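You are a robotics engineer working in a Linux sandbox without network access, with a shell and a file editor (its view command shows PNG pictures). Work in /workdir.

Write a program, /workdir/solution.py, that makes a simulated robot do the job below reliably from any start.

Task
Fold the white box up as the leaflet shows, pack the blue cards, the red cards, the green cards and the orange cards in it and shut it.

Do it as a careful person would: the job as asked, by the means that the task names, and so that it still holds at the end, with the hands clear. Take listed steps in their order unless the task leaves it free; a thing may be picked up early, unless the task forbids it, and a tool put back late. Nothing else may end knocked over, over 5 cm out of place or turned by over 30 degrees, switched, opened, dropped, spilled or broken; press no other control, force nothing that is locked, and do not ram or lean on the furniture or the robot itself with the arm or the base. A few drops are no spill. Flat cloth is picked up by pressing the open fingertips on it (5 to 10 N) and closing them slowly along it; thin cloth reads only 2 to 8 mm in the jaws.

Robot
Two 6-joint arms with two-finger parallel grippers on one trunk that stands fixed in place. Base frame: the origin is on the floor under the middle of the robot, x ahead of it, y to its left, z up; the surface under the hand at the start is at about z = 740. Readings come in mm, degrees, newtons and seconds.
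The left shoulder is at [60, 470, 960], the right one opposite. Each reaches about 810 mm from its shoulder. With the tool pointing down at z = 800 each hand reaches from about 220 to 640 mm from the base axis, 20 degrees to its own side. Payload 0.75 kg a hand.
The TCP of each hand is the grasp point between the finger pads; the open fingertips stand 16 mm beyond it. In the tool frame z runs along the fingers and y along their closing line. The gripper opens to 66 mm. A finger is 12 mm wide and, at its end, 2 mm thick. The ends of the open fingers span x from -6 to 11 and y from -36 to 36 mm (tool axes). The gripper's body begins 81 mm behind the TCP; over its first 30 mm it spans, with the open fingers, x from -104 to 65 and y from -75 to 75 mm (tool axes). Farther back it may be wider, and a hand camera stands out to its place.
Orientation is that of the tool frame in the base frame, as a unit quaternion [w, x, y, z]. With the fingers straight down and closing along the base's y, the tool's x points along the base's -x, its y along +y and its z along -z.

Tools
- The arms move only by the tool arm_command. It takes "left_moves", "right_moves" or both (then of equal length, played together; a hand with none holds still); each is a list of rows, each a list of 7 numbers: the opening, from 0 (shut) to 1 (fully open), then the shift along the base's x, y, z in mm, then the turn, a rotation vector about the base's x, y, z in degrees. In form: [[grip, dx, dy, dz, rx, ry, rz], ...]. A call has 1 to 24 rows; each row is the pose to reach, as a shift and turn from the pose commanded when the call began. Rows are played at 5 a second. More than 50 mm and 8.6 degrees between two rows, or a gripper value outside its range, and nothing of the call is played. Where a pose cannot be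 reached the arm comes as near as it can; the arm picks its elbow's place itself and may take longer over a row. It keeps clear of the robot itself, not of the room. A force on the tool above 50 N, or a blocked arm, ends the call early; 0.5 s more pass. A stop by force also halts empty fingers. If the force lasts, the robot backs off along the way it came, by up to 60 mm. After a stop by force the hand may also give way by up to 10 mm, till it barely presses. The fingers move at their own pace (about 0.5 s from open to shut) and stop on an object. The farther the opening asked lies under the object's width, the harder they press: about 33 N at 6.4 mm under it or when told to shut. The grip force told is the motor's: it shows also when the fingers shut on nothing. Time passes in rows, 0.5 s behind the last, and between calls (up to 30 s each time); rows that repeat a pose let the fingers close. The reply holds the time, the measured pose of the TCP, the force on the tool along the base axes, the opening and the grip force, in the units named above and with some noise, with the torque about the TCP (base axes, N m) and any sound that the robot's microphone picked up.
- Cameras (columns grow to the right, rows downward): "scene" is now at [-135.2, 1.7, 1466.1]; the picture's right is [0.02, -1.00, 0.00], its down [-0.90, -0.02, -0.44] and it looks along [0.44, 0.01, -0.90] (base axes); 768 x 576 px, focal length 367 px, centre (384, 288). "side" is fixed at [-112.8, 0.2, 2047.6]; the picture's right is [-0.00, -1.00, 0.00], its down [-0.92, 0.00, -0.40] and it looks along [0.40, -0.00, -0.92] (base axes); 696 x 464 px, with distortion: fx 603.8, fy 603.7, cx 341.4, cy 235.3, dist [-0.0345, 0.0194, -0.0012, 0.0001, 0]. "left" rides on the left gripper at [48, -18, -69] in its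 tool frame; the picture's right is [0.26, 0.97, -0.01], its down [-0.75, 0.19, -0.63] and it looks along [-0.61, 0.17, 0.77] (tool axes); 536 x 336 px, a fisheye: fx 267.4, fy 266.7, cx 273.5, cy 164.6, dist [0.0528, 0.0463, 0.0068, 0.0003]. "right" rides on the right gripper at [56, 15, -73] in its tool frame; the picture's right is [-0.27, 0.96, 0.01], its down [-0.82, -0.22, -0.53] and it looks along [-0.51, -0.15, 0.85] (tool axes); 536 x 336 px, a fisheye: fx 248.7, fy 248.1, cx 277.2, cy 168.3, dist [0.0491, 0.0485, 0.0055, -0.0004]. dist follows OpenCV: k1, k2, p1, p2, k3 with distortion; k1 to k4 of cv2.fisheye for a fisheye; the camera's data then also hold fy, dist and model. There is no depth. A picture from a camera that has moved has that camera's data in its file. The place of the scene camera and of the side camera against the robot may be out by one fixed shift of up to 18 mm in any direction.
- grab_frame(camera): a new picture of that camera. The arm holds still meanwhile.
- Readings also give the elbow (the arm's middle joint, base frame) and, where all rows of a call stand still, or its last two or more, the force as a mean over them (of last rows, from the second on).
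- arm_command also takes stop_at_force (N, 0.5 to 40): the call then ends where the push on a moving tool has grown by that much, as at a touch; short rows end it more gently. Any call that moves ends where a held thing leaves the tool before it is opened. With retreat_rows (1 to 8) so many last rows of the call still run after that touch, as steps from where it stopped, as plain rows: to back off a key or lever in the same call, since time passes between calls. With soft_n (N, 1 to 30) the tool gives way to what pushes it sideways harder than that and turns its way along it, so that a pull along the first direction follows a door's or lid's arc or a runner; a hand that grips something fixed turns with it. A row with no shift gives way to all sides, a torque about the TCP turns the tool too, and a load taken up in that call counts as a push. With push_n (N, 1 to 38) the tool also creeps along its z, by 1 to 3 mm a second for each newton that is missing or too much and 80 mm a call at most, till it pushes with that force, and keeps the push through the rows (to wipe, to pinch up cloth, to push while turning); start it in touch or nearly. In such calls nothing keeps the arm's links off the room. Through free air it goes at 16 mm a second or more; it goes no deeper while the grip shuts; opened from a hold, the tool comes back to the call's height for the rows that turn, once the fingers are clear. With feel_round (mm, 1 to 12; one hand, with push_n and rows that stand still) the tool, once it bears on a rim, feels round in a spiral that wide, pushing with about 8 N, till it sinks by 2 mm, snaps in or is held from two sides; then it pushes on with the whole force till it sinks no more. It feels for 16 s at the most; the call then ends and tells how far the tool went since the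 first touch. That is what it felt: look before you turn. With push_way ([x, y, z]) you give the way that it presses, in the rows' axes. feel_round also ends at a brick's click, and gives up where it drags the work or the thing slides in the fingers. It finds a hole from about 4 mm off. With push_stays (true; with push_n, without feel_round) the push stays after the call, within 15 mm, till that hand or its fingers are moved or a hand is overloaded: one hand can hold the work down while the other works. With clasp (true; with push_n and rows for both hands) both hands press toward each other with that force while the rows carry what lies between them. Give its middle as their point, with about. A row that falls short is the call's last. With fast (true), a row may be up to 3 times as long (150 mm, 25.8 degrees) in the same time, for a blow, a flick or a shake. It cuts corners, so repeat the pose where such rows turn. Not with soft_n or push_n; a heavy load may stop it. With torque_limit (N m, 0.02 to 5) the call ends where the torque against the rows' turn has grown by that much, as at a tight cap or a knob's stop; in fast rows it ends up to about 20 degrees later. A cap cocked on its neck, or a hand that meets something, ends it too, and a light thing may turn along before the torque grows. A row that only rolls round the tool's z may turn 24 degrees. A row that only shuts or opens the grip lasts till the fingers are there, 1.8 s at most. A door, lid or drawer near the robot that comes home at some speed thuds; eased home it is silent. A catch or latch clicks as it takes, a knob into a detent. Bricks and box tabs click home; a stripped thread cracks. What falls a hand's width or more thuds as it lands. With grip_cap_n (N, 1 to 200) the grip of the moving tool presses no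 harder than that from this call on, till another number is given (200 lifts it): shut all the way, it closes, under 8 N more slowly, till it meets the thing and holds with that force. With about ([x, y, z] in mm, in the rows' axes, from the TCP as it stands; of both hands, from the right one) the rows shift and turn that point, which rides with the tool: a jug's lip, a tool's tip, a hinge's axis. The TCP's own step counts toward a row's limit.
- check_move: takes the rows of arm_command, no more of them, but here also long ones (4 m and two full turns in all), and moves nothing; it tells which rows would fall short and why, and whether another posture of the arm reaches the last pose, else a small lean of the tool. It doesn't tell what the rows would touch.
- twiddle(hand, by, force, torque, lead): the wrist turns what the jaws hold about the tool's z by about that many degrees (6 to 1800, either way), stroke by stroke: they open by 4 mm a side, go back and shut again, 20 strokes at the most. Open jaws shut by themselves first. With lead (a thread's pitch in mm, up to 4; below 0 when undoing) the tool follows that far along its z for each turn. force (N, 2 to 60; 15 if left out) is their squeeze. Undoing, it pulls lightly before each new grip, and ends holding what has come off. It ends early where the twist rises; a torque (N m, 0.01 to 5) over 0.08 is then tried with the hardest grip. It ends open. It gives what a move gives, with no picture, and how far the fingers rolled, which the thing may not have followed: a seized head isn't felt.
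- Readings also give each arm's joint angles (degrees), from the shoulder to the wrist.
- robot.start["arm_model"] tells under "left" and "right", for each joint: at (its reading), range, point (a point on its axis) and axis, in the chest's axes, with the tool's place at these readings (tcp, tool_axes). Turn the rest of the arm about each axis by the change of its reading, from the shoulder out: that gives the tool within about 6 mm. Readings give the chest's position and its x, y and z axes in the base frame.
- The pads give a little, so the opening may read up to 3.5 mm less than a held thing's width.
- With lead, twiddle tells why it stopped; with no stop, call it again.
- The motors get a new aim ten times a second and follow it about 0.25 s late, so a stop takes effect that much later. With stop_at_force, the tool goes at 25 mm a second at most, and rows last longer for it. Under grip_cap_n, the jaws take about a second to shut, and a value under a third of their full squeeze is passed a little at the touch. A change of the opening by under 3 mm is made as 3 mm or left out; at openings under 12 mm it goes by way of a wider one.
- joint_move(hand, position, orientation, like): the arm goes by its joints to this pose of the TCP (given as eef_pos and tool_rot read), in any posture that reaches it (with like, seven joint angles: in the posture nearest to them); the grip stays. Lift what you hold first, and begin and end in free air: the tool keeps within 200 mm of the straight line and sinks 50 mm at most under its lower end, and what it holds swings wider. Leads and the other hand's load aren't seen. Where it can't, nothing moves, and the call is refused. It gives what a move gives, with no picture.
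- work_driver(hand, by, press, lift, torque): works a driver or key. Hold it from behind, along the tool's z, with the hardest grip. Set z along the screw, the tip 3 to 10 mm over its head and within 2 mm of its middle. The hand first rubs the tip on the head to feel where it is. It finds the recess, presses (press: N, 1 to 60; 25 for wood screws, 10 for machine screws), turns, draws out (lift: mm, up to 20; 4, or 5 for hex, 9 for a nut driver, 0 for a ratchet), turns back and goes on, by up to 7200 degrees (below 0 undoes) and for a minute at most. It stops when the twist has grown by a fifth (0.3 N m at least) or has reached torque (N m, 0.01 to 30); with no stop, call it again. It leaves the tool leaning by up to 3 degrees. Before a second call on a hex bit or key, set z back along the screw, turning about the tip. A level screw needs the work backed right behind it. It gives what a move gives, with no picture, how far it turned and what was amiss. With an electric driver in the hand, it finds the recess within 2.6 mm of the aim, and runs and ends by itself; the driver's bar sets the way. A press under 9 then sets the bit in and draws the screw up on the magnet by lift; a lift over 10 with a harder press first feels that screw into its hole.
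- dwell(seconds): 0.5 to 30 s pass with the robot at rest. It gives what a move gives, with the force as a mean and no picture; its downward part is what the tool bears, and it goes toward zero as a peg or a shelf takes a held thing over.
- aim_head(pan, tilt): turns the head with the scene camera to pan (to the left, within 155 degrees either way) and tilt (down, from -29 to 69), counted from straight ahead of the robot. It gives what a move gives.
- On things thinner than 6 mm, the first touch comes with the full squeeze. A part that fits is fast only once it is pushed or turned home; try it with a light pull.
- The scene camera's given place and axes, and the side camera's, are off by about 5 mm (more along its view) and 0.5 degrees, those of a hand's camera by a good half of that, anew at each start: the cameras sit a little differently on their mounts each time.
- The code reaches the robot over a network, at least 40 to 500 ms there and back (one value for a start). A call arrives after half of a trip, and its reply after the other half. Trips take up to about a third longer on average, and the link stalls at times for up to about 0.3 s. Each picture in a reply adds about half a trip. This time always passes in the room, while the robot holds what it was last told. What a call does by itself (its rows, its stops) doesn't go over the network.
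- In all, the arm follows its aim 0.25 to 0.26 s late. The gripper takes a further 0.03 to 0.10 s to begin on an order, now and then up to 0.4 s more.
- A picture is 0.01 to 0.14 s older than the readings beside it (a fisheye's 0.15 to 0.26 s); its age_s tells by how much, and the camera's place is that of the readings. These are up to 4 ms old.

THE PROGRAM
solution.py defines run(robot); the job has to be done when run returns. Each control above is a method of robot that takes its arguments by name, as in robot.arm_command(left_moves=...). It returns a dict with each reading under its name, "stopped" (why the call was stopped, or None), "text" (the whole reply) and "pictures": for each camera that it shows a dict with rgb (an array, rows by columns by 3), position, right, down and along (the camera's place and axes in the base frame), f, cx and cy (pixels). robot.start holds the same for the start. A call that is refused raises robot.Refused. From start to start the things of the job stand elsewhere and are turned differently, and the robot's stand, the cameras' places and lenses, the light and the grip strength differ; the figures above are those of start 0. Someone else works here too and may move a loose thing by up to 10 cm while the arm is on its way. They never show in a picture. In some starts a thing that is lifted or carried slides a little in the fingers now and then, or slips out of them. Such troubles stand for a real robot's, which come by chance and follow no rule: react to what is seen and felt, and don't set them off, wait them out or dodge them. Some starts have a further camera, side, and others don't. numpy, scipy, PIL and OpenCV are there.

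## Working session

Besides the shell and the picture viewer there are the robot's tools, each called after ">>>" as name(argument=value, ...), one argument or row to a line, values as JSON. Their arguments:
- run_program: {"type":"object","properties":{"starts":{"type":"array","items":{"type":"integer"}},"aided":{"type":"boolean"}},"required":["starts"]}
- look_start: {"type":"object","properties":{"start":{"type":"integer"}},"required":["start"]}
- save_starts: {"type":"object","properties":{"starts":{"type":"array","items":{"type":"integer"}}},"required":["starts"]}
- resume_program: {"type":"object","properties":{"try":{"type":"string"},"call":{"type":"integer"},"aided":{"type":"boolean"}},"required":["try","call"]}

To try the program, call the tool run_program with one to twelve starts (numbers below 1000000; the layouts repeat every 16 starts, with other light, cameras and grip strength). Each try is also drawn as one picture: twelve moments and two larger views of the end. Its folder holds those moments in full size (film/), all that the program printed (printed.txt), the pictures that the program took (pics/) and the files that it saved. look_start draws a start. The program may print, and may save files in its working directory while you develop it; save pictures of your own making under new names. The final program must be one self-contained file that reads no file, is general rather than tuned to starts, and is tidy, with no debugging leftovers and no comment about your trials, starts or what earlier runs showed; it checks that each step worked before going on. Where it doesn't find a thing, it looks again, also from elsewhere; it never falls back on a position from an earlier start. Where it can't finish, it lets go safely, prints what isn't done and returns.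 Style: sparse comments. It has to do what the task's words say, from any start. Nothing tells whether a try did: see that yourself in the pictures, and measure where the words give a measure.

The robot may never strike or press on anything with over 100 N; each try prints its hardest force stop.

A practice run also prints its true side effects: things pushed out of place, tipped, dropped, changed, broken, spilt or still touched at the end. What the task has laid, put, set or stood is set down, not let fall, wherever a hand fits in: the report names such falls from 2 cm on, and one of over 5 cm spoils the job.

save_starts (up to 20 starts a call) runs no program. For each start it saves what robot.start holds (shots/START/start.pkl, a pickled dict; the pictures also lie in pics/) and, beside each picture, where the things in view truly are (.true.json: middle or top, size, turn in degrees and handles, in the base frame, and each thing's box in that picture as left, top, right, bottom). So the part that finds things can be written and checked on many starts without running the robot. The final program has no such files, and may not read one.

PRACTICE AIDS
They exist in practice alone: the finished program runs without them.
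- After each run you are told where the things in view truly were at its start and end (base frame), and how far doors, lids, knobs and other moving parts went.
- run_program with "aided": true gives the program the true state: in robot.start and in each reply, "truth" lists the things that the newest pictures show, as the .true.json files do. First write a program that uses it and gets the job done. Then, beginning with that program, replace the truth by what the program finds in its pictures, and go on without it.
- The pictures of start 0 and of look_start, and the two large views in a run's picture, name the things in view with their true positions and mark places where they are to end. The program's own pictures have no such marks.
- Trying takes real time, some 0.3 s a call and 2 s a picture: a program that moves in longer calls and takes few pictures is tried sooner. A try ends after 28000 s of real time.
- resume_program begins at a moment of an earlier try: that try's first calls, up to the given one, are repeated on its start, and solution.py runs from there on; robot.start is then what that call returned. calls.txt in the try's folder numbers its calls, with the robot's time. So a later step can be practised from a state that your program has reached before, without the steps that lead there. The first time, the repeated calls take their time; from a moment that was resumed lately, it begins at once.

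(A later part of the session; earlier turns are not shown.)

>>> run_program(
  starts=[6,10,3,15,8,9,14,5],
  aided=true,
)

```text
start 6: the program ran to its end; ended at 666 s after 327 calls; force stops 0; side effects: none; picture: runs/053_start6/film.png
truly, at the start (base frame, mm): white box middle [486.0, -121.0, 745.0], turned 8.0 degrees; blue cards middle [617.0, -347.0, 754.0], turned 105.0 degrees; white box inside top [485.0, -119.0, 747.0], turned 8.0 degrees; red cards middle [426.0, -471.0, 754.0], turned 65.0 degrees; green cards middle [419.0, 417.0, 754.0], turned -64.0 degrees; orange cards middle [379.0, 284.0, 754.0], turned 67.0 degrees; white box left lid wing middle [338.0, 72.0, 745.0], turned to 0.0 degrees (shut 90.0, open 0.0); white box lid middle [458.0, 85.0, 745.0], turned to 0.0 degrees (shut 90.0, open 0.0); white box left back ear middle [342.0, -33.0, 745.0], turned to 0.0 degrees (shut 90.0, open 0.0); white box lid flap middle [445.0, 181.0, 745.0], turned to 0.0 degrees (shut 90.0, open 0.0); white box back wall middle [471.0, -15.0, 745.0], turned to -0.0 degrees (shut 90.0, open 0.0); white box left side middle [356.0, -138.0, 745.0], turned to 0.0 degrees (shut 90.0, open 0.0); white box right lid wing middle [577.0, 104.0, 745.0], turned to 0.0 degrees (shut 90.0, open 0.0); white box left front ear middle [370.0, -245.0, 745.0], turned to -0.0 degrees (shut 90.0, open 0.0); white box right back ear middle [601.0, 2.0, 745.0], turned to 0.0 degrees (shut 90.0, open 0.0); white box front wall middle [500.0, -226.0, 745.0], turned to -0.0 degrees (shut 90.0, open 0.0)
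truly, at the end (base frame, mm): white box middle [398.0, -145.0, 745.0], turned -15.0 degrees; blue cards middle [573.0, -376.0, 754.0], turned 179.0 degrees; white box inside top [399.0, -143.0, 747.0], turned -15.0 degrees; red cards middle [426.0, -471.0, 754.0], turned 65.0 degrees; green cards middle [419.0, 417.0, 754.0], turned -64.0 degrees; orange cards middle [536.0, 347.0, 754.0], turned -1.0 degrees; white box wall top middle [378.0, -221.0, 795.0], turned to 82.0 degrees (shut 90.0, open 0.0); white box lid flap middle [476.0, 149.0, 746.0], turned to 1.0 degrees (shut 90.0, open 0.0); white box front wall middle [377.0, -224.0, 770.0], turned to 88.6 degrees (shut 90.0, open 0.0); white box inner wall middle [380.0, -212.0, 772.0], turned to 84.2 degrees (shut 90.0, open 0.0); white box left front ear middle [303.0, -201.0, 771.0], turned to 89.5 degrees (shut 90.0, open 0.0); white box right front ear middle [453.0, -241.0, 771.0], turned to 89.5 degrees (shut 90.0, open 0.0); white box lid middle [451.0, 56.0, 745.0], turned to -0.2 degrees (shut 90.0, open 0.0); white box right lid wing middle [569.0, 28.0, 746.0], turned to 1.3 degrees (shut 90.0, open 0.0); white box left lid wing middle [335.0, 90.0, 746.0], turned to 0.7 degrees (shut 90.0, open 0.0); white box left side middle [295.0, -117.0, 770.0], turned to 88.5 degrees (shut 90.0, open 0.0)
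truly, parts that move: white box left lid wing turns from 90 (shut) to 0 (open) degrees: 0 at the start, 0 to 0.8 on the way, 0.7 at the end; white box lid turns from 90 (shut) to 0 (open) degrees: 0 at the start, -0.2 to 0.1 on the way, -0.2 at the end; white box left back ear turns from 90 (shut) to 0 (open) degrees: 0 at the start, -7.4 to 172 on the way, 83.6 at the end; white box lid flap turns from 90 (shut) to 0 (open) degrees: 0 at the start, 0 to 1.3 on the way, 1 at the end; white box back wall turns from 90 (shut) to 0 (open) degrees: -0 at the start, -1.2 to 0.2 on the way, 0.1 at the end; white box left side turns from 90 (shut) to 0 (open) degrees: 0 at the start, -0.2 to 136.9 on the way, 88.5 at the end; white box right lid wing turns from 90 (shut) to 0 (open) degrees: 0 at the start, 0 to 1.3 on the way, 1.3 at the end; white box left front ear turns from 90 (shut) to 0 (open) degrees: -0 at the start, -3.2 to 172 on the way, 89.5 at the end
EXC

start 10: the program ran to its end; ended at 1322 s after 576 calls; force stops 0; side effects: none; picture: runs/053_start10/film.png
truly, at the start (base frame, mm): white box middle [457.0, -26.0, 741.0], turned -6.0 degrees; blue cards middle [320.0, 466.0, 747.0], turned 177.0 degrees; white box inside top [457.0, -24.0, 742.0], turned -6.0 degrees; red cards middle [404.0, -343.0, 747.0], turned 112.0 degrees; green cards middle [333.0, 378.0, 747.0], turned -19.0 degrees; orange cards middle [633.0, -312.0, 747.0], turned -35.0 degrees; white box left front ear middle [315.0, -119.0, 741.0], turned to -0.0 degrees (shut 90.0, open 0.0); white box left lid wing middle [360.0, 196.0, 741.0], turned to 0.0 degrees (shut 90.0, open 0.0); white box lid middle [479.0, 180.0, 741.0], turned to 0.0 degrees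 (shut 90.0, open 0.0); white box left back ear middle [338.0, 93.0, 741.0], turned to 0.0 degrees (shut 90.0, open 0.0); white box wall top middle [443.0, -159.0, 741.0], turned to -0.0 degrees (shut 90.0, open 0.0); white box inner wall middle [440.0, -186.0, 741.0], turned to -0.0 degrees (shut 90.0, open 0.0); white box front wall middle [446.0, -131.0, 741.0], turned to -0.0 degrees (shut 90.0, open 0.0); white box left side middle [327.0, -12.0, 741.0], turned to 0.0 degrees (shut 90.0, open 0.0); white box lid flap middle [490.0, 276.0, 741.0], turned to 0.0 degrees (shut 90.0, open 0.0); white box back wall middle [469.0, 80.0, 741.0], turned to -0.0 degrees (shut 90.0, open 0.0)
truly, at the end (base frame, mm): white box middle [407.0, -33.0, 741.0], turned -1.0 degrees; blue cards middle [366.0, -31.0, 750.0], turned -92.0 degrees; white box inside top [407.0, -31.0, 742.0], turned -1.0 degrees; red cards middle [447.0, -38.0, 750.0], turned -92.0 degrees; green cards middle [445.0, -28.0, 767.0], turned 88.0 degrees; orange cards middle [364.0, -34.0, 767.0], turned 88.0 degrees; white box left front ear middle [327.0, -110.0, 765.0], turned to 89.6 degrees (shut 90.0, open 0.0); white box wall top middle [405.0, -112.0, 790.0], turned to 84.6 degrees (shut 90.0, open 0.0); white box front wall middle [405.0, -115.0, 765.0], turned to 89.4 degrees (shut 90.0, open 0.0); white box inner wall middle [405.0, -108.0, 766.0], turned to 94.8 degrees (shut 90.0, open 0.0); white box lid flap middle [405.0, -104.0, 765.0], turned to 87.5 degrees (shut 90.0, open 0.0); white box left back ear middle [329.0, 46.0, 765.0], turned to 92.4 degrees (shut 90.0, open 0.0); white box right front ear middle [482.0, -113.0, 765.0], turned to 89.6 degrees (shut 90.0, open 0.0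); white box left side middle [300.0, -31.0, 765.0], turned to 89.4 degrees (shut 90.0, open 0.0); white box left lid wing middle [305.0, -28.0, 769.0], turned to 91.7 degrees (shut 90.0, open 0.0); white box back wall middle [408.0, 49.0, 765.0], turned to 89.3 degrees (shut 90.0, open 0.0)
truly, parts that move: white box left front ear turns from 90 (shut) to 0 (open) degrees: -0 at the start, -4.1 to 172 on the way, 89.6 at the end; white box left lid wing turns from 90 (shut) to 0 (open) degrees: 0 at the start, -0.2 to 172 on the way, 91.7 at the end; white box lid turns from 90 (shut) to 0 (open) degrees: 0 at the start, -0.5 to 92.3 on the way, 92.3 at the end; white box left back ear turns from 90 (shut) to 0 (open) degrees: 0 at the start, -12.2 to 172 on the way, 92.4 at the end; white box wall top turns from 90 (shut) to 0 (open) degrees: -0 at the start, -0 to 157.8 on the way, 84.6 at the end; white box inner wall turns from 90 (shut) to 0 (open) degrees: -0 at the start, -0 to 110.8 on the way, 94.8 at the end; white box front wall turns from 90 (shut) to 0 (open) degrees: -0 at the start, -0 to 91.5 on the way, 89.4 at the end; white box left side turns from 90 (shut) to 0 (open) degrees: 0 at the start, -0.2 to 137.6 on the way, 89.4 at the end
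laying the box ready: the box did not slide
packing the red cards: the red cards are not between the fingers
DONE

start 3: the program ran to its end; ended at 961 s after 505 calls; force stops 0; side effects: none; picture: runs/053_start3/film.png
truly, at the start (base frame, mm): white box middle [355.0, -21.0, 732.0], turned 6.0 degrees; blue cards middle [334.0, -354.0, 740.0], turned 179.0 degrees; white box inside top [355.0, -20.0, 733.0], turned 6.0 degrees; red cards middle [536.0, -380.0, 740.0], turned -41.0 degrees; green cards middle [339.0, 376.0, 740.0], turned -173.0 degrees; orange cards middle [569.0, 236.0, 740.0], turned -164.0 degrees; white box inner wall middle [373.0, -182.0, 732.0], turned to -0.0 degrees (shut 90.0, open 0.0); white box wall top middle [370.0, -155.0, 732.0], turned to -0.0 degrees (shut 90.0, open 0.0); white box right front ear middle [497.0, -113.0, 732.0], turned to -0.0 degrees (shut 90.0, open 0.0); white box front wall middle [367.0, -127.0, 732.0], turned to -0.0 degrees (shut 90.0, open 0.0); white box left back ear middle [213.0, 69.0, 732.0], turned to 0.0 degrees (shut 90.0, open 0.0); white box left front ear middle [237.0, -143.0, 732.0], turned to -0.0 degrees (shut 90.0, open 0.0); white box back wall middle [344.0, 84.0, 732.0], turned to -0.0 degrees (shut 90.0, open 0.0); white box left lid wing middle [212.0, 174.0, 732.0], turned to 0.0 degrees (shut 90.0, open 0.0); white box lid middle [332.0, 185.0, 732.0], turned to 0.0 degrees (shut 90.0, open 0.0); white box right side middle [486.0, -7.0, 732.0], turned to 0.0 degrees (shut 90.0, open 0.0)
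truly, at the end (base frame, mm): white box middle [401.0, -31.0, 732.0], turned -1.0 degrees; blue cards middle [358.0, -32.0, 743.0], turned 89.0 degrees; white box inside top [401.0, -30.0, 733.0], turned -1.0 degrees; red cards middle [438.0, -34.0, 743.0], turned 88.0 degrees; green cards middle [439.0, -30.0, 761.0], turned -91.0 degrees; orange cards middle [359.0, -21.0, 761.0], turned 88.0 degrees; white box left front ear middle [322.0, -109.0, 757.0], turned to 89.6 degrees (shut 90.0, open 0.0); white box wall top middle [400.0, -110.0, 781.0], turned to 83.8 degrees (shut 90.0, open 0.0); white box front wall middle [400.0, -113.0, 756.0], turned to 89.4 degrees (shut 90.0, open 0.0); white box inner wall middle [400.0, -106.0, 757.0], turned to 95.5 degrees (shut 90.0, open 0.0); white box lid flap middle [400.0, -102.0, 758.0], turned to 86.5 degrees (shut 90.0, open 0.0); white box left back ear middle [322.0, 48.0, 757.0], turned to 90.4 degrees (shut 90.0, open 0.0); white box right front ear middle [477.0, -111.0, 757.0], turned to 89.6 degrees (shut 90.0, open 0.0); white box left side middle [294.0, -30.0, 756.0], turned to 89.3 degrees (shut 90.0, open 0.0); white box left lid wing middle [299.0, -26.0, 761.0], turned to 89.9 degrees (shut 90.0, open 0.0); white box back wall middle [402.0, 51.0, 756.0], turned to 87.8 degrees (shut 90.0, open 0.0)
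truly, parts that move: white box inner wall turns from 90 (shut) to 0 (open) degrees: -0 at the start, -0 to 110.2 on the way, 95.5 at the end; white box wall top turns from 90 (shut) to 0 (open) degrees: -0 at the start, -0 to 157.9 on the way, 83.8 at the end; white box right front ear turns from 90 (shut) to 0 (open) degrees: -0 at the start, -0.7 to 172 on the way, 89.6 at the end; white box front wall turns from 90 (shut) to 0 (open) degrees: -0 at the start, -0 to 91.5 on the way, 89.4 at the end; white box left back ear turns from 90 (shut) to 0 (open) degrees: 0 at the start, -14.8 to 172 on the way, 90.4 at the end; white box left front ear turns from 90 (shut) to 0 (open) degrees: -0 at the start, -2.5 to 172 on the way, 89.6 at the end; white box back wall turns from 90 (shut) to 0 (open) degrees: -0 at the start, -0.3 to 90.5 on the way, 87.8 at the end; white box left lid wing turns from 90 (shut) to 0 (open) degrees: 0 at the start, 0 to 172 on the way, 89.9 at the end
packing the red cards: the red cards were moved
DONE

start 15: the program ran to its end; ended at 104 s after 62 calls; force stops 0; side effects: none; picture: runs/053_start15/film.png
truly, at the start (base frame, mm): white box middle [443.0, -23.0, 744.0], turned 11.0 degrees; blue cards middle [389.0, 352.0, 752.0], turned 121.0 degrees; white box inside top [442.0, -22.0, 746.0], turned 11.0 degrees; red cards middle [663.0, -284.0, 752.0], turned -17.0 degrees; green cards middle [408.0, -383.0, 752.0], turned -88.0 degrees; orange cards middle [526.0, 308.0, 752.0], turned 2.0 degrees; white box left front ear middle [334.0, -153.0, 744.0], turned to -0.0 degrees (shut 90.0, open 0.0); white box wall top middle [468.0, -155.0, 744.0], turned to -0.0 degrees (shut 90.0, open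 0.0); white box inner wall middle [473.0, -182.0, 744.0], turned to -0.0 degrees (shut 90.0, open 0.0); white box front wall middle [462.0, -128.0, 744.0], turned to -0.0 degrees (shut 90.0, open 0.0); white box left side middle [314.0, -48.0, 744.0], turned to 0.0 degrees (shut 90.0, open 0.0); white box left back ear middle [294.0, 56.0, 744.0], turned to 0.0 degrees (shut 90.0, open 0.0); white box left lid wing middle [285.0, 161.0, 744.0], turned to 0.0 degrees (shut 90.0, open 0.0); white box right front ear middle [591.0, -104.0, 744.0], turned to -0.0 degrees (shut 90.0, open 0.0); white box back wall middle [423.0, 81.0, 744.0], turned to -0.0 degrees (shut 90.0, open 0.0); white box lid middle [404.0, 180.0, 744.0], turned to 0.0 degrees (shut 90.0, open 0.0)
truly, at the end (base frame, mm): white box middle [443.0, -23.0, 744.0], turned 11.0 degrees; blue cards middle [325.0, 372.0, 752.0], turned -179.0 degrees; white box inside top [442.0, -22.0, 746.0], turned 11.0 degrees; red cards middle [663.0, -284.0, 752.0], turned -17.0 degrees; green cards middle [408.0, -383.0, 752.0], turned -88.0 degrees; orange cards middle [526.0, 308.0, 752.0], turned 2.0 degrees; white box left back ear middle [294.0, 56.0, 744.0], turned to 0.0 degrees (shut 90.0, open 0.0); white box left lid wing middle [285.0, 161.0, 744.0], turned to 0.0 degrees (shut 90.0, open 0.0); white box left side middle [314.0, -48.0, 744.0], turned to 0.0 degrees (shut 90.0, open 0.0); white box back wall middle [423.0, 81.0, 744.0], turned to -0.0 degrees (shut 90.0, open 0.0); white box lid middle [404.0, 180.0, 744.0], turned to 0.0 degrees (shut 90.0, open 0.0); white box left front ear middle [334.0, -153.0, 744.0], turned to -0.0 degrees (shut 90.0, open 0.0); white box lid flap middle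 [386.0, 275.0, 744.0], turned to 0.0 degrees (shut 90.0, open 0.0); white box front wall middle [462.0, -128.0, 744.0], turned to -0.0 degrees (shut 90.0, open 0.0); white box right back ear middle [552.0, 105.0, 744.0], turned to 0.0 degrees (shut 90.0, open 0.0); white box right lid wing middle [522.0, 206.0, 744.0], turned to 0.0 degrees (shut 90.0, open 0.0)
truly, parts that move: white box left front ear turns from 90 (shut) to 0 (open) degrees: -0 at the start, -0 to -0 on the way, -0 at the end; white box wall top turns from 90 (shut) to 0 (open) degrees: -0 at the start, -0 to -0 on the way, -0 at the end; white box inner wall turns from 90 (shut) to 0 (open) degrees: -0 at the start, -0 to -0 on the way, -0 at the end; white box front wall turns from 90 (shut) to 0 (open) degrees: -0 at the start, -0 to -0 on the way, -0 at the end; white box left side turns from 90 (shut) to 0 (open) degrees: 0 at the start, 0 to 0 on the way, 0 at the end; white box left back ear turns from 90 (shut) to 0 (open) degrees: 0 at the start, 0 to 0 on the way, 0 at the end; white box left lid wing turns from 90 (shut) to 0 (open) degrees: 0 at the start, 0 to 0 on the way, 0 at the end; white box right front ear turns from 90 (shut) to 0 (open) degrees: -0 at the start, -0 to -0 on the way, -0 at the end
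laying the box ready: the blue cards were moved
laying the box ready: the orange cards were moved
EXC

start 8: the program ran to its end; ended at 1080 s after 567 calls; force stops 0; side effects: none; picture: runs/053_start8/film.png
truly, at the start (base frame, mm): white box middle [478.0, -23.0, 750.0], turned 19.0 degrees; blue cards middle [368.0, 361.0, 758.0], turned -49.0 degrees; white box inside top [477.0, -22.0, 752.0], turned 19.0 degrees; red cards middle [499.0, 390.0, 758.0], turned 26.0 degrees; green cards middle [380.0, -296.0, 758.0], turned 159.0 degrees; orange cards middle [551.0, -263.0, 758.0], turned 110.0 degrees; white box left side middle [354.0, -67.0, 750.0], turned to 0.0 degrees (shut 90.0, open 0.0); white box left front ear middle [389.0, -168.0, 750.0], turned to -0.0 degrees (shut 90.0, open 0.0); white box lid flap middle [378.0, 264.0, 750.0], turned to 0.0 degrees (shut 90.0, open 0.0); white box lid middle [410.0, 172.0, 750.0], turned to 0.0 degrees (shut 90.0, open 0.0); white box left back ear middle [319.0, 33.0, 750.0], turned to 0.0 degrees (shut 90.0, open 0.0); white box left lid wing middle [295.0, 136.0, 750.0], turned to 0.0 degrees (shut 90.0, open 0.0); white box front wall middle [513.0, -124.0, 750.0], turned to -0.0 degrees (shut 90.0, open 0.0); white box wall top middle [522.0, -150.0, 750.0], turned to -0.0 degrees (shut 90.0, open 0.0); white box inner wall middle [531.0, -176.0, 750.0], turned to -0.0 degrees (shut 90.0, open 0.0); white box back wall middle [443.0, 77.0, 750.0], turned to -0.0 degrees (shut 90.0, open 0.0)
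truly, at the end (base frame, mm): white box middle [409.0, -28.0, 750.0], turned -1.0 degrees; blue cards middle [369.0, -24.0, 761.0], turned 88.0 degrees; white box inside top [409.0, -26.0, 752.0], turned -1.0 degrees; red cards middle [449.0, -24.0, 761.0], turned 89.0 degrees; green cards middle [448.0, -26.0, 778.0], turned 89.0 degrees; orange cards middle [368.0, -27.0, 778.0], turned 89.0 degrees; white box left front ear middle [330.0, -105.0, 775.0], turned to 89.6 degrees (shut 90.0, open 0.0); white box wall top middle [408.0, -106.0, 799.0], turned to 93.1 degrees (shut 90.0, open 0.0); white box front wall middle [407.0, -109.0, 775.0], turned to 89.4 degrees (shut 90.0, open 0.0); white box inner wall middle [408.0, -102.0, 775.0], turned to 86.0 degrees (shut 90.0, open 0.0); white box lid flap middle [408.0, -98.0, 775.0], turned to 85.7 degrees (shut 90.0, open 0.0); white box left back ear middle [332.0, 52.0, 775.0], turned to 89.4 degrees (shut 90.0, open 0.0); white box right front ear middle [485.0, -108.0, 775.0], turned to 89.6 degrees (shut 90.0, open 0.0); white box back wall middle [411.0, 55.0, 775.0], turned to 87.5 degrees (shut 90.0, open 0.0); white box left side middle [302.0, -26.0, 775.0], turned to 89.6 degrees (shut 90.0, open 0.0); white box left lid wing middle [307.0, -21.0, 778.0], turned to 91.0 degrees (shut 90.0, open 0.0)
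truly, parts that move: white box left side turns from 90 (shut) to 0 (open) degrees: 0 at the start, 0 to 135.5 on the way, 89.6 at the end; white box left front ear turns from 90 (shut) to 0 (open) degrees: -0 at the start, -1.9 to 172 on the way, 89.6 at the end; white box lid flap turns from 90 (shut) to 0 (open) degrees: 0 at the start, 0 to 128.6 on the way, 85.7 at the end; white box lid turns from 90 (shut) to 0 (open) degrees: 0 at the start, -0.5 to 94 on the way, 94 at the end; white box left back ear turns from 90 (shut) to 0 (open) degrees: 0 at the start, -6.2 to 172 on the way, 89.4 at the end; white box left lid wing turns from 90 (shut) to 0 (open) degrees: 0 at the start, 0 to 172 on the way, 91 at the end; white box front wall turns from 90 (shut) to 0 (open) degrees: -0 at the start, -0 to 91.6 on the way, 89.4 at the end; white box wall top turns from 90 (shut) to 0 (open) degrees: -0 at the start, -0 to 157.7 on the way, 93.1 at the end
DONE

start 9: the program ran to its end; ended at 836 s after 462 calls; force stops 0; side effects: none; picture: runs/053_start9/film.png
truly, at the start (base frame, mm): white box middle [420.0, -64.0, 745.0], turned -14.0 degrees; blue cards middle [456.0, -349.0, 752.0], turned -167.0 degrees; white box inside top [420.0, -62.0, 746.0], turned -14.0 degrees; red cards middle [527.0, 320.0, 752.0], turned -91.0 degrees; green cards middle [413.0, 316.0, 752.0], turned -129.0 degrees; orange cards middle [293.0, -338.0, 752.0], turned -112.0 degrees; white box left back ear middle [319.0, 71.0, 745.0], turned to 0.0 degrees (shut 90.0, open 0.0); white box wall top middle [387.0, -194.0, 745.0], turned to -0.0 degrees (shut 90.0, open 0.0); white box front wall middle [394.0, -167.0, 745.0], turned to -0.0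 degrees (shut 90.0, open 0.0); white box inner wall middle [380.0, -220.0, 745.0], turned to -0.0 degrees (shut 90.0, open 0.0); white box left lid wing middle [355.0, 170.0, 745.0], turned to 0.0 degrees (shut 90.0, open 0.0); white box right front ear middle [520.0, -200.0, 745.0], turned to -0.0 degrees (shut 90.0, open 0.0); white box back wall middle [446.0, 39.0, 745.0], turned to -0.0 degrees (shut 90.0, open 0.0); white box left side middle [293.0, -31.0, 745.0], turned to 0.0 degrees (shut 90.0, open 0.0); white box lid middle [471.0, 137.0, 745.0], turned to 0.0 degrees (shut 90.0, open 0.0); white box left front ear middle [267.0, -136.0, 745.0], turned to -0.0 degrees (shut 90.0, open 0.0)
truly, at the end (base frame, mm): white box middle [397.0, -167.0, 745.0], turned 0.0 degrees; blue cards middle [453.0, -370.0, 752.0], turned 180.0 degrees; white box inside top [397.0, -165.0, 747.0], turned 0.0 degrees; red cards middle [536.0, 343.0, 752.0], turned 180.0 degrees; green cards middle [419.0, 400.0, 752.0], turned -131.0 degrees; orange cards middle [293.0, -369.0, 752.0], turned -179.0 degrees; white box lid flap middle [397.0, 137.0, 745.0], turned to 0.1 degrees (shut 90.0, open 0.0); white box wall top middle [398.0, -246.0, 794.0], turned to 85.8 degrees (shut 90.0, open 0.0); white box front wall middle [398.0, -249.0, 770.0], turned to 89.4 degrees (shut 90.0, open 0.0); white box inner wall middle [398.0, -242.0, 770.0], turned to 93.3 degrees (shut 90.0, open 0.0); white box left front ear middle [320.0, -246.0, 769.0], turned to 89.6 degrees (shut 90.0, open 0.0); white box right front ear middle [475.0, -245.0, 770.0], turned to 89.6 degrees (shut 90.0, open 0.0); white box lid middle [397.0, 40.0, 745.0], turned to 0.0 degrees (shut 90.0, open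 0.0); white box right lid wing middle [499.0, 43.0, 764.0], turned to 89.2 degrees (shut 90.0, open 0.0); white box left lid wing middle [276.0, 43.0, 745.0], turned to 0.4 degrees (shut 90.0, open 0.0); white box left side middle [291.0, -167.0, 770.0], turned to 90.1 degrees (shut 90.0, open 0.0)
truly, parts that move: white box left back ear turns from 90 (shut) to 0 (open) degrees: 0 at the start, -7.5 to 172 on the way, 82.7 at the end; white box wall top turns from 90 (shut) to 0 (open) degrees: -0 at the start, -0 to 157.9 on the way, 85.8 at the end; white box front wall turns from 90 (shut) to 0 (open) degrees: -0 at the start, -0 to 91.6 on the way, 89.4 at the end; white box inner wall turns from 90 (shut) to 0 (open) degrees: -0 at the start, -0 to 99.5 on the way, 93.3 at the end; white box left lid wing turns from 90 (shut) to 0 (open) degrees: 0 at the start, 0 to 0.4 on the way, 0.4 at the end; white box right front ear turns from 90 (shut) to 0 (open) degrees: -0 at the start, -0.6 to 172 on the way, 89.6 at the end; white box back wall turns from 90 (shut) to 0 (open) degrees: -0 at the start, -0.2 to 0.4 on the way, -0.1 at the end; white box left side turns from 90 (shut) to 0 (open) degrees: 0 at the start, 0 to 137.3 on the way, 90.1 at the end
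laying the box ready: the green cards are not between the fingers
EXC

start 14: the program ran to its end; ended at 1138 s after 601 calls; force stops 0; side effects: cardpack red was dropped, not set down; red cards was let fall 5 cm into its place; picture: runs/053_start14/film.png
truly, at the start (base frame, mm): white box middle [425.0, -101.0, 748.0], turned -5.0 degrees; blue cards middle [399.0, 328.0, 757.0], turned 85.0 degrees; white box inside top [425.0, -100.0, 750.0], turned -5.0 degrees; red cards middle [622.0, 289.0, 757.0], turned -141.0 degrees; green cards middle [274.0, -397.0, 757.0], turned -91.0 degrees; orange cards middle [496.0, -389.0, 757.0], turned 33.0 degrees; white box left back ear middle [305.0, 16.0, 748.0], turned to 0.0 degrees (shut 90.0, open 0.0); white box left lid wing middle [325.0, 119.0, 748.0], turned to 0.0 degrees (shut 90.0, open 0.0); white box wall top middle [413.0, -235.0, 748.0], turned to -0.0 degrees (shut 90.0, open 0.0); white box front wall middle [415.0, -207.0, 748.0], turned to -0.0 degrees (shut 90.0, open 0.0); white box inner wall middle [410.0, -262.0, 748.0], turned to -0.0 degrees (shut 90.0, open 0.0); white box left front ear middle [285.0, -196.0, 748.0], turned to -0.0 degrees (shut 90.0, open 0.0); white box left side middle [295.0, -89.0, 748.0], turned to 0.0 degrees (shut 90.0, open 0.0); white box back wall middle [435.0, 4.0, 748.0], turned to -0.0 degrees (shut 90.0, open 0.0); white box lid middle [445.0, 105.0, 748.0], turned to 0.0 degrees (shut 90.0, open 0.0); white box right front ear middle [546.0, -221.0, 748.0], turned to -0.0 degrees (shut 90.0, open 0.0)
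truly, at the end (base frame, mm): white box middle [402.0, -24.0, 748.0], turned 0.0 degrees; blue cards middle [361.0, -23.0, 760.0], turned 90.0 degrees; white box inside top [402.0, -23.0, 750.0], turned 0.0 degrees; red cards middle [619.0, 288.0, 757.0], turned -140.0 degrees; green cards middle [274.0, -397.0, 757.0], turned -91.0 degrees; orange cards middle [501.0, -398.0, 757.0], turned 0.0 degrees; white box lid flap middle [403.0, 270.0, 766.0], turned to 59.8 degrees (shut 90.0, open 0.0); white box left lid wing middle [301.0, 187.0, 767.0], turned to 90.3 degrees (shut 90.0, open 0.0); white box lid middle [403.0, 183.0, 748.0], turned to -0.0 degrees (shut 90.0, open 0.0); white box left front ear middle [324.0, -102.0, 773.0], turned to 89.6 degrees (shut 90.0, open 0.0); white box wall top middle [402.0, -103.0, 798.0], turned to 88.6 degrees (shut 90.0, open 0.0); white box front wall middle [402.0, -106.0, 773.0], turned to 89.4 degrees (shut 90.0, open 0.0); white box inner wall middle [402.0, -99.0, 774.0], turned to 90.6 degrees (shut 90.0, open 0.0); white box right lid wing middle [505.0, 186.0, 767.0], turned to 88.7 degrees (shut 90.0, open 0.0); white box left back ear middle [323.0, 57.0, 773.0], turned to 84.7 degrees (shut 90.0, open 0.0); white box back wall middle [403.0, 82.0, 748.0], turned to 0.0 degrees (shut 90.0, open 0.0)
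truly, parts that move: white box left back ear turns from 90 (shut) to 0 (open) degrees: 0 at the start, -11.3 to 172 on the way, 84.7 at the end; white box left lid wing turns from 90 (shut) to 0 (open) degrees: 0 at the start, 0 to 172 on the way, 90.3 at the end; white box wall top turns from 90 (shut) to 0 (open) degrees: -0 at the start, -0 to 153.2 on the way, 88.6 at the end; white box front wall turns from 90 (shut) to 0 (open) degrees: -0 at the start, -0 to 91.5 on the way, 89.4 at the end; white box inner wall turns from 90 (shut) to 0 (open) degrees: -0 at the start, -0.1 to 105.3 on the way, 90.6 at the end; white box left front ear turns from 90 (shut) to 0 (open) degrees: -0 at the start, -5 to 172 on the way, 89.6 at the end; white box left side turns from 90 (shut) to 0 (open) degrees: 0 at the start, 0 to 137.3 on the way, 89.5 at the end; white box back wall turns from 90 (shut) to 0 (open) degrees: -0 at the start, -0.3 to 0.4 on the way, 0 at the end
folding the near side: right hand out of reach, approached as far as the arm can: row 2 (row 2: the arm would meet the robot's body; short by 8.0 mm and 1.0 degrees)
packing the red cards: a place is out of reach of the left arm
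packing the red cards: refused: row 1 steps farther than a row can; nothing moved
packing the red cards: a place is out of reach of the left arm
packing the red cards: refused: row 1 steps farther than a row can; nothing moved
EXC

start 5: the program ran to its end; ended at 1008 s after 541 calls; force stops 0; side effects: none; picture: runs/053_start5/film.png
truly, at the start (base frame, mm): white box middle [432.0, -111.0, 732.0], turned 2.0 degrees; blue cards middle [328.0, 316.0, 739.0], turned -85.0 degrees; white box inside top [432.0, -109.0, 733.0], turned 2.0 degrees; red cards middle [560.0, -346.0, 739.0], turned -24.0 degrees; green cards middle [459.0, 366.0, 739.0], turned 69.0 degrees; orange cards middle [374.0, -366.0, 739.0], turned 114.0 degrees; white box left lid wing middle [303.0, 94.0, 732.0], turned to 0.0 degrees (shut 90.0, open 0.0); white box left side middle [301.0, -116.0, 732.0], turned to 0.0 degrees (shut 90.0, open 0.0); white box left back ear middle [297.0, -11.0, 732.0], turned to 0.0 degrees (shut 90.0, open 0.0); white box left front ear middle [305.0, -224.0, 732.0], turned to -0.0 degrees (shut 90.0, open 0.0); white box lid middle [424.0, 96.0, 732.0], turned to 0.0 degrees (shut 90.0, open 0.0); white box front wall middle [436.0, -217.0, 732.0], turned to -0.0 degrees (shut 90.0, open 0.0); white box wall top middle [437.0, -245.0, 732.0], turned to -0.0 degrees (shut 90.0, open 0.0); white box back wall middle [428.0, -5.0, 732.0], turned to -0.0 degrees (shut 90.0, open 0.0); white box lid flap middle [420.0, 192.0, 732.0], turned to 0.0 degrees (shut 90.0, open 0.0); white box inner wall middle [438.0, -272.0, 732.0], turned to -0.0 degrees (shut 90.0, open 0.0)
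truly, at the end (base frame, mm): white box middle [406.0, -37.0, 732.0], turned -1.0 degrees; white box inside top [406.0, -35.0, 733.0], turned -1.0 degrees; red cards middle [444.0, -42.0, 742.0], turned 90.0 degrees; green cards middle [443.0, -35.0, 759.0], turned 89.0 degrees; orange cards middle [363.0, -35.0, 759.0], turned -90.0 degrees; white box left front ear middle [328.0, -115.0, 757.0], turned to 89.6 degrees (shut 90.0, open 0.0); white box wall top middle [405.0, -116.0, 781.0], turned to 85.3 degrees (shut 90.0, open 0.0); white box front wall middle [405.0, -119.0, 757.0], turned to 89.4 degrees (shut 90.0, open 0.0); white box inner wall middle [405.0, -112.0, 757.0], turned to 93.8 degrees (shut 90.0, open 0.0); white box lid flap middle [405.0, -107.0, 757.0], turned to 85.9 degrees (shut 90.0, open 0.0); white box right front ear middle [483.0, -116.0, 757.0], turned to 89.6 degrees (shut 90.0, open 0.0); white box left back ear middle [328.0, 42.0, 757.0], turned to 89.7 degrees (shut 90.0, open 0.0); white box left side middle [299.0, -36.0, 757.0], turned to 89.4 degrees (shut 90.0, open 0.0); white box left lid wing middle [304.0, -32.0, 760.0], turned to 90.1 degrees (shut 90.0, open 0.0); white box back wall middle [407.0, 46.0, 757.0], turned to 87.6 degrees (shut 90.0, open 0.0); white box lid middle [406.0, -30.0, 779.0], turned to 93.8 degrees (shut 90.0, open 0.0)
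truly, parts that move: white box left lid wing turns from 90 (shut) to 0 (open) degrees: 0 at the start, 0 to 172 on the way, 90.1 at the end; white box left side turns from 90 (shut) to 0 (open) degrees: 0 at the start, 0 to 138.6 on the way, 89.4 at the end; white box left back ear turns from 90 (shut) to 0 (open) degrees: 0 at the start, -11.7 to 172 on the way, 89.7 at the end; white box left front ear turns from 90 (shut) to 0 (open) degrees: -0 at the start, -7.6 to 172 on the way, 89.6 at the end; white box lid turns from 90 (shut) to 0 (open) degrees: 0 at the start, 0 to 93.8 on the way, 93.8 at the end; white box front wall turns from 90 (shut) to 0 (open) degrees: -0 at the start, -0 to 91.6 on the way, 89.4 at the end; white box wall top turns from 90 (shut) to 0 (open) degrees: -0 at the start, -0 to 153.9 on the way, 85.3 at the end; white box back wall turns from 90 (shut) to 0 (open) degrees: -0 at the start, -0.4 to 90.7 on the way, 87.6 at the end
DONE
```

```bash
cd /workdir && W=150 ./lg 'TROUBLE|AGAIN|CKPT (rais|lock|flap|orange|shut)|DONE|Trace'
```

```text
## runs/053_start10 03:28
104 TROUBLE laying the box ready the box did not slide | 
106 AGAIN laying the box ready
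299 == CKPT raising t=706 | 
341 == CKPT locking t=808 | 
427 == CKPT flap t=999 | 
472 TROUBLE packing the red cards the red cards are not between the fingers | 
476 AGAIN packing the red cards
536 == CKPT orange t=1220 | 
575 == CKPT shutting t=1317 | 
576 DONE
## runs/053_start14 03:28
151 TROUBLE folding the near side right hand out of reach, approached as far as the arm can: row 2 (row 2: the arm would meet the robot's body; short 
160 AGAIN folding the near side
359 == CKPT raising t=704 | 
411 == CKPT locking t=801 | 
498 AGAIN folding the near wing
533 == CKPT flap t=1022 | 
579 TROUBLE packing the red cards a place is out of reach of the left arm | 
581 TROUBLE packing the red cards refused: row 1 steps farther than a row can; nothing moved | 
583 AGAIN packing the red cards
595 TROUBLE packing the red cards a place is out of reach of the left arm | 
597 TROUBLE packing the red cards refused: row 1 steps farther than a row can; nothing moved | 
599 AGAIN packing the red cards
599 Traceback (most recent call last):  line 1776, in run main(job, RESUME and RESUME[0])  line 1816, in main job.insist(*s, tries=TRIES)  line 1305, 
## runs/053_start15 03:28
38 TROUBLE laying the box ready the blue cards were moved | 
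40 AGAIN laying the box ready
60 TROUBLE laying the box ready the orange cards were moved | 
62 AGAIN laying the box ready
62 Traceback (most recent call last):  line 1776, in run main(job, RESUME and RESUME[0])  line 1816, in main job.insist(*s, tries=TRIES)  line 1305, i
## runs/053_start3 03:28
240 == CKPT raising t=469 | 
280 == CKPT locking t=552 | 
367 == CKPT flap t=709 | 
405 TROUBLE packing the red cards the red cards were moved | 
409 AGAIN packing the red cards
466 == CKPT orange t=879 | 
504 == CKPT shutting t=956 | 
505 DONE
## runs/053_start5 03:28
264 == CKPT raising t=500 | 
306 == CKPT locking t=583 | 
393 == CKPT flap t=741 | 
480 == CKPT orange t=886 | 
518 AGAIN shutting the lid
540 == CKPT shutting t=1003 | 
541 DONE
## runs/053_start6 03:28
242 == CKPT raising t=476 | 
277 AGAIN locking the inner wall
327 AGAIN locking the inner wall
327 Traceback (most recent call last):  line 1776, in run main(job, RESUME and RESUME[0])  line 1816, in main job.insist(*s, tries=TRIES)  line 1305, 
## runs/053_start8 03:28
288 == CKPT raising t=551 | 
340 == CKPT locking t=659 | 
443 == CKPT flap t=846 | 
528 == CKPT orange t=994 | 
566 == CKPT shutting t=1076 | 
567 DONE
## runs/053_start9 03:28
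57 TROUBLE laying the box ready the green cards are not between the fingers | 
59 AGAIN laying the box ready
281 == CKPT raising t=527 | 
351 == CKPT locking t=657 | 
432 AGAIN folding the near wing
462 AGAIN folding the near wing
462 Traceback (most recent call last):  line 1776, in run main(job, RESUME and RESUME[0])  line 1816, in main job.insist(*s, tries=TRIES)  line 1305, 
```

```bash
cd /workdir; grep -v '!! stopped' runs/053_start6/log.txt | cut -c1-150 | sed -n '/CKPT farbackear/,$p'
```

```text
193 == CKPT farbackear t=377 | 
195 packs b(4 2 1 -4) s1.6 r(8 2 0 -4) s1.6 g(-9 -7 4 -4) s1.5 o(-7 -1 1 0) s1.3
210 look [89, 86, 78] err 0.5 -1.9 y0.8 ns-9 nfe-8| (415 -124 745 0 0) Lside=70
215 side (-108 27 4) d(-2 2 -1) F(0 -3 29) g2.0 | Lbe=85 Lside=90
216 located err -0.3 -1.5 y0.5 nfe-8 nbe+9| 
219 under (2 -179 6) d(2 0 1) F(-1 -5 -4) g65.2 | (410 -125 759 1 5) front=2 Lside=84
221 lifted (-1 -155 54) d(-1 4 1) F(0 -3 -6) g64.8 | (410 -123 748 1 1) front=32 inner=7 Lside=90 top=8
223 broken (1 -57 81) d(1 -1 1) F(-6 -9 5) g65.0 | (410 -123 745 1 0) front=91 inner=13 Lfe=109 Rfe=101 top=26
224 broken (1 -55 79) d(1 1 0) F(-4 -8 3) g65.2 | Lfe=112 Rfe=103 top=30
225 broken (1 -53 77) d(1 4 -3) F(-4 -10 2) g65.6 | Lfe=114 Rfe=105 top=35
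227 grip (40 -90 78) d(0 -1 1) F(-4 -1 -1) g2.2 | front=74 inner=6 Lfe=91 Rfe=91 top=23
228 laid (40 -112 31) d(0 1 6) F(-9 -8 6) g2.0 | front=6 inner=11 top=111
229 over (39 -101 11) d(-1 -3 5) F(2 0 9) g27.4 | front=-0 inner=7 Lfe=101 Rfe=96 Rside=69 top=158
242 look [80, 80, 73] err 0.6 -1.5 y1.1 ns-9 nfe-8 nbe+9| (414 -124 745 1 0) front=16 inner=1 Lfe=91 Lside=70 Rfe=91 top=83
242 == CKPT raising t=476 | 
247 side (-110 26 4) d(-4 1 -1) F(-5 10 28) g2.2 | (410 -124 745 1 0) Lside=89
248 located err 0.0 -1.7 y0.7 nfe-8 nbe+9| 
251 side (119 -75 30) d(6 -4 9) F(12 -2 2) g61.8 | front=46 Rside=85
252 corner (77 -87 39) d(4 2 7) F(-6 -14 6) g63.2 | front=91 Lfe=98 Lside=87 Rfe=97 Rside=88 top=77
253 swung (77 -82 39) d(6 2 7) F(-4 -9 6) g66.0 | 
254 backed (75 -47 61) d(5 2 7) F(1 -6 0) g41.8 | 
255 rolled (76 -50 37) d(6 4 8) F(-6 -5 13) g31.0 | inner=20 Lfe=94 Lside=91 Rfe=94 Rside=91 top=99
256 low (70 -44 3) d(0 1 0) F(-8 -5 8) g37.2 | inner=47 Lfe=92 Rfe=92
258 flat (69 -69 8) d(-1 9 3) F(10 10 -4) g25.6 | (411 -124 747 1 1) front=89 inner=63 Lfe=90 Rfe=90 top=96
259 low (69 -54 3) d(-1 -7 0) F(-12 -11 11) g34.4 | (411 -124 745 1 0) 
261 flat (68 -72 5) d(-2 6 0) F(7 8 0) g25.2 | (410 -126 746 0 0) inner=66 top=94
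262 low (69 -56 3) d(-1 -9 0) F(-13 -11 13) g34.2 | 
264 flat (67 -75 4) d(-3 3 -1) F(7 6 0) g25.2 | (409 -128 746 -1 0) inner=68 top=92
277 look [65, 69, 48] err 3.1 -1.6 y0.7 top-25 inner-27 nbe+9| (427 -130 745 -9 0) front=52 inner=34 Lfe=87 Lside=78 Rfe=86 Rside=78 top=70
277 AGAIN locking the inner wall
292 look [76, 74, 46] err 1.9 -0.7 y1.2 top-24 inner-27 nbe+9| (413 -132 745 -2 0) Lside=76 Rside=77
297 side (-108 27 4) d(-2 2 -1) F(-2 3 28) g2.0 | Lside=90
298 located err 1.2 -0.7 y1.2 top-24 inner-27 nbe+10| 
301 side (111 -64 25) d(-2 7 4) F(13 1 0) g62.2 | front=62 Lfe=88 Rfe=91 Rside=92 top=68
302 corner (73 -87 33) d(-1 2 1) F(-3 -13 1) g62.8 | front=90 Lfe=90 Lside=88
303 swung (75 -81 37) d(4 3 5) F(-4 -7 2) g66.0 | (413 -131 748 -1 2) Rside=88
304 backed (72 -45 57) d(2 4 3) F(2 -4 -4) g41.6 | (414 -130 745 0 0) 
305 rolled (70 -54 28) d(0 2 -1) F(-4 -4 4) g26.8 | front=88 inner=52 Lside=90 Rside=89 top=92
306 low (66 -46 3) d(-4 1 0) F(-9 -5 10) g35.6 | inner=54 top=96
308 flat (65 -67 7) d(-5 11 2) F(7 9 -4) g24.8 | inner=67 Rfe=90 top=94
309 low (68 -54 3) d(-2 -7 0) F(-13 -10 14) g35.2 | 
311 flat (66 -72 5) d(-4 6 0) F(3 5 0) g23.6 | (413 -133 746 -1 0) inner=73 Lside=92 top=89
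312 low (69 -56 2) d(-1 -10 0) F(-10 -9 10) g34.8 | 
314 flat (68 -77 4) d(-2 2 -1) F(5 6 0) g19.6 | (412 -134 745 -3 0) inner=86 top=80
327 look [81, 83, 73] err 1.4 -1.0 y0.8 inner-28 nfe-7 nbe+10| (398 -145 745 -15 0) inner=84 Lside=88 top=82
327 AGAIN locking the inner wall
327 Traceback (most recent call last):  line 1776, in run main(job, RESUME and RESUME[0])  line 1816, in main job.insist(*s, tries=TRIES)  line 1305, 
```

```bash
cd /workdir && W=130 ./lg ' (flat|push [0-9]+) |click' | grep -v start15 | awk '/start6/{s=1} /start8/{s=0} !s' | sed 's/stopped in row.*commanded pose is now the//'
```

```text
## runs/053_start10 03:30
315 flat (68 -71 6) d(-2 7 1) F(7 6 -3) g21.7 | front=89 inner=79 Lfe=90 Rfe=90 top=85
318 flat (70 -81 5) d(0 -3 0) F(6 3 0) g8.4 | (414 -133 741 -1 0) inner=111 Rside=88 top=69
322 push 15 (69 -81 23) d(-1 -3 2) F(-2 -1 20) g8.2 | 
323 push 24 (69 -81 23) d(-1 -3 2) F(-2 -1 26) g8.2 | inner=109 top=71
324 push 30 (69 -81 23) d(-1 -3 2) F(-3 -2 29) g8.2 | 
325 push 35 (69 -81 22) d(-1 -3 1) F(0 1 35) g8.4 | inner=106 top=74
326 push 39 (69 -81 22) d(-1 -3 1) F(2 -1 38) g8.4 | inner=102 top=78
327   !!  ['heard: click, click']
327 push 43 (69 -81 22) d(-1 -3 1) F(-3 -4 40) g8.4 | inner=100 top=80
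## runs/053_start14 03:30
389   !!  ['heard: click, click']
393 flat (70 -77 4) d(0 1 -1) F(7 5 -1) g8.2 | (420 -134 748 -2 0) inner=98 Lfe=90 Rfe=90 Rside=89 top=83
397 push 15 (68 -78 22) d(-2 1 1) F(-6 -3 19) g8.5 | inner=96 top=85
## runs/053_start3 03:30
256 flat (68 -71 5) d(-2 7 0) F(1 3 -5) g23.9 | front=89 inner=70 Lfe=90 Rfe=90 top=91
259 flat (70 -81 3) d(0 -2 -2) F(7 4 -1) g8.4 | (407 -128 732 2 0) inner=110 Rside=88 top=70
263 push 15 (70 -81 23) d(0 -3 2) F(-4 -3 21) g8.2 | 
264 push 24 (70 -81 23) d(0 -3 2) F(0 -1 27) g8.4 | inner=107 top=73
265 push 30 (70 -81 22) d(0 -3 1) F(-1 0 30) g8.4 | inner=102 top=78
266   !!  ['heard: click, click']
266 push 35 (70 -81 22) d(0 -3 1) F(0 0 32) g8.4 | inner=100 top=81
## runs/053_start5 03:30
283 flat (68 -73 6) d(-2 5 1) F(7 7 -3) g8.4 | inner=110 Rfe=90 Rside=88 top=70
287 push 15 (66 -75 21) d(-4 3 0) F(-2 0 17) g8.2 | (410 -127 732 2 0) 
288 push 24 (66 -75 21) d(-4 3 0) F(-1 3 27) g8.2 | 
289 push 30 (66 -75 21) d(-4 3 0) F(-4 0 29) g8.2 | inner=108 top=72
290 push 35 (66 -75 21) d(-4 3 0) F(-2 2 33) g8.2 | 
291 push 39 (66 -75 20) d(-4 3 -1) F(2 3 37) g8.4 | inner=104 top=76
292 push 43 (66 -75 20) d(-4 3 -1) F(2 4 38) g8.4 | inner=102 top=78
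294   !!  ['heard: click, click']
## runs/053_start8 03:30
318   !! stopped in row 12 (right hand): the held thing left the tool; the commanded pose is now th ['heard: click, click']
322 flat (70 -76 7) d(0 2 2) F(8 5 0) g8.3 | inner=90 Lfe=90 Rfe=90 Rside=89 top=90
326 push 15 (68 -78 22) d(-2 0 1) F(-4 -3 17) g8.7 | (425 -126 750 1 0) inner=89 top=92
## runs/053_start9 03:30
327 flat (66 -68 5) d(-4 10 0) F(7 8 -5) g25.2 | front=89 inner=66 Lfe=90 Rfe=90 top=94
329   !! stopped in row 13 (right hand): the held thing left the tool; the commanded pose is now th ['heard: click, click']
333 flat (67 -79 4) d(-3 0 -1) F(6 4 0) g8.4 | (416 -125 745 0 0) inner=100 Rside=89 top=81
337 push 15 (67 -79 22) d(-3 -1 1) F(-2 -1 20) g8.4 | inner=97 top=83
```

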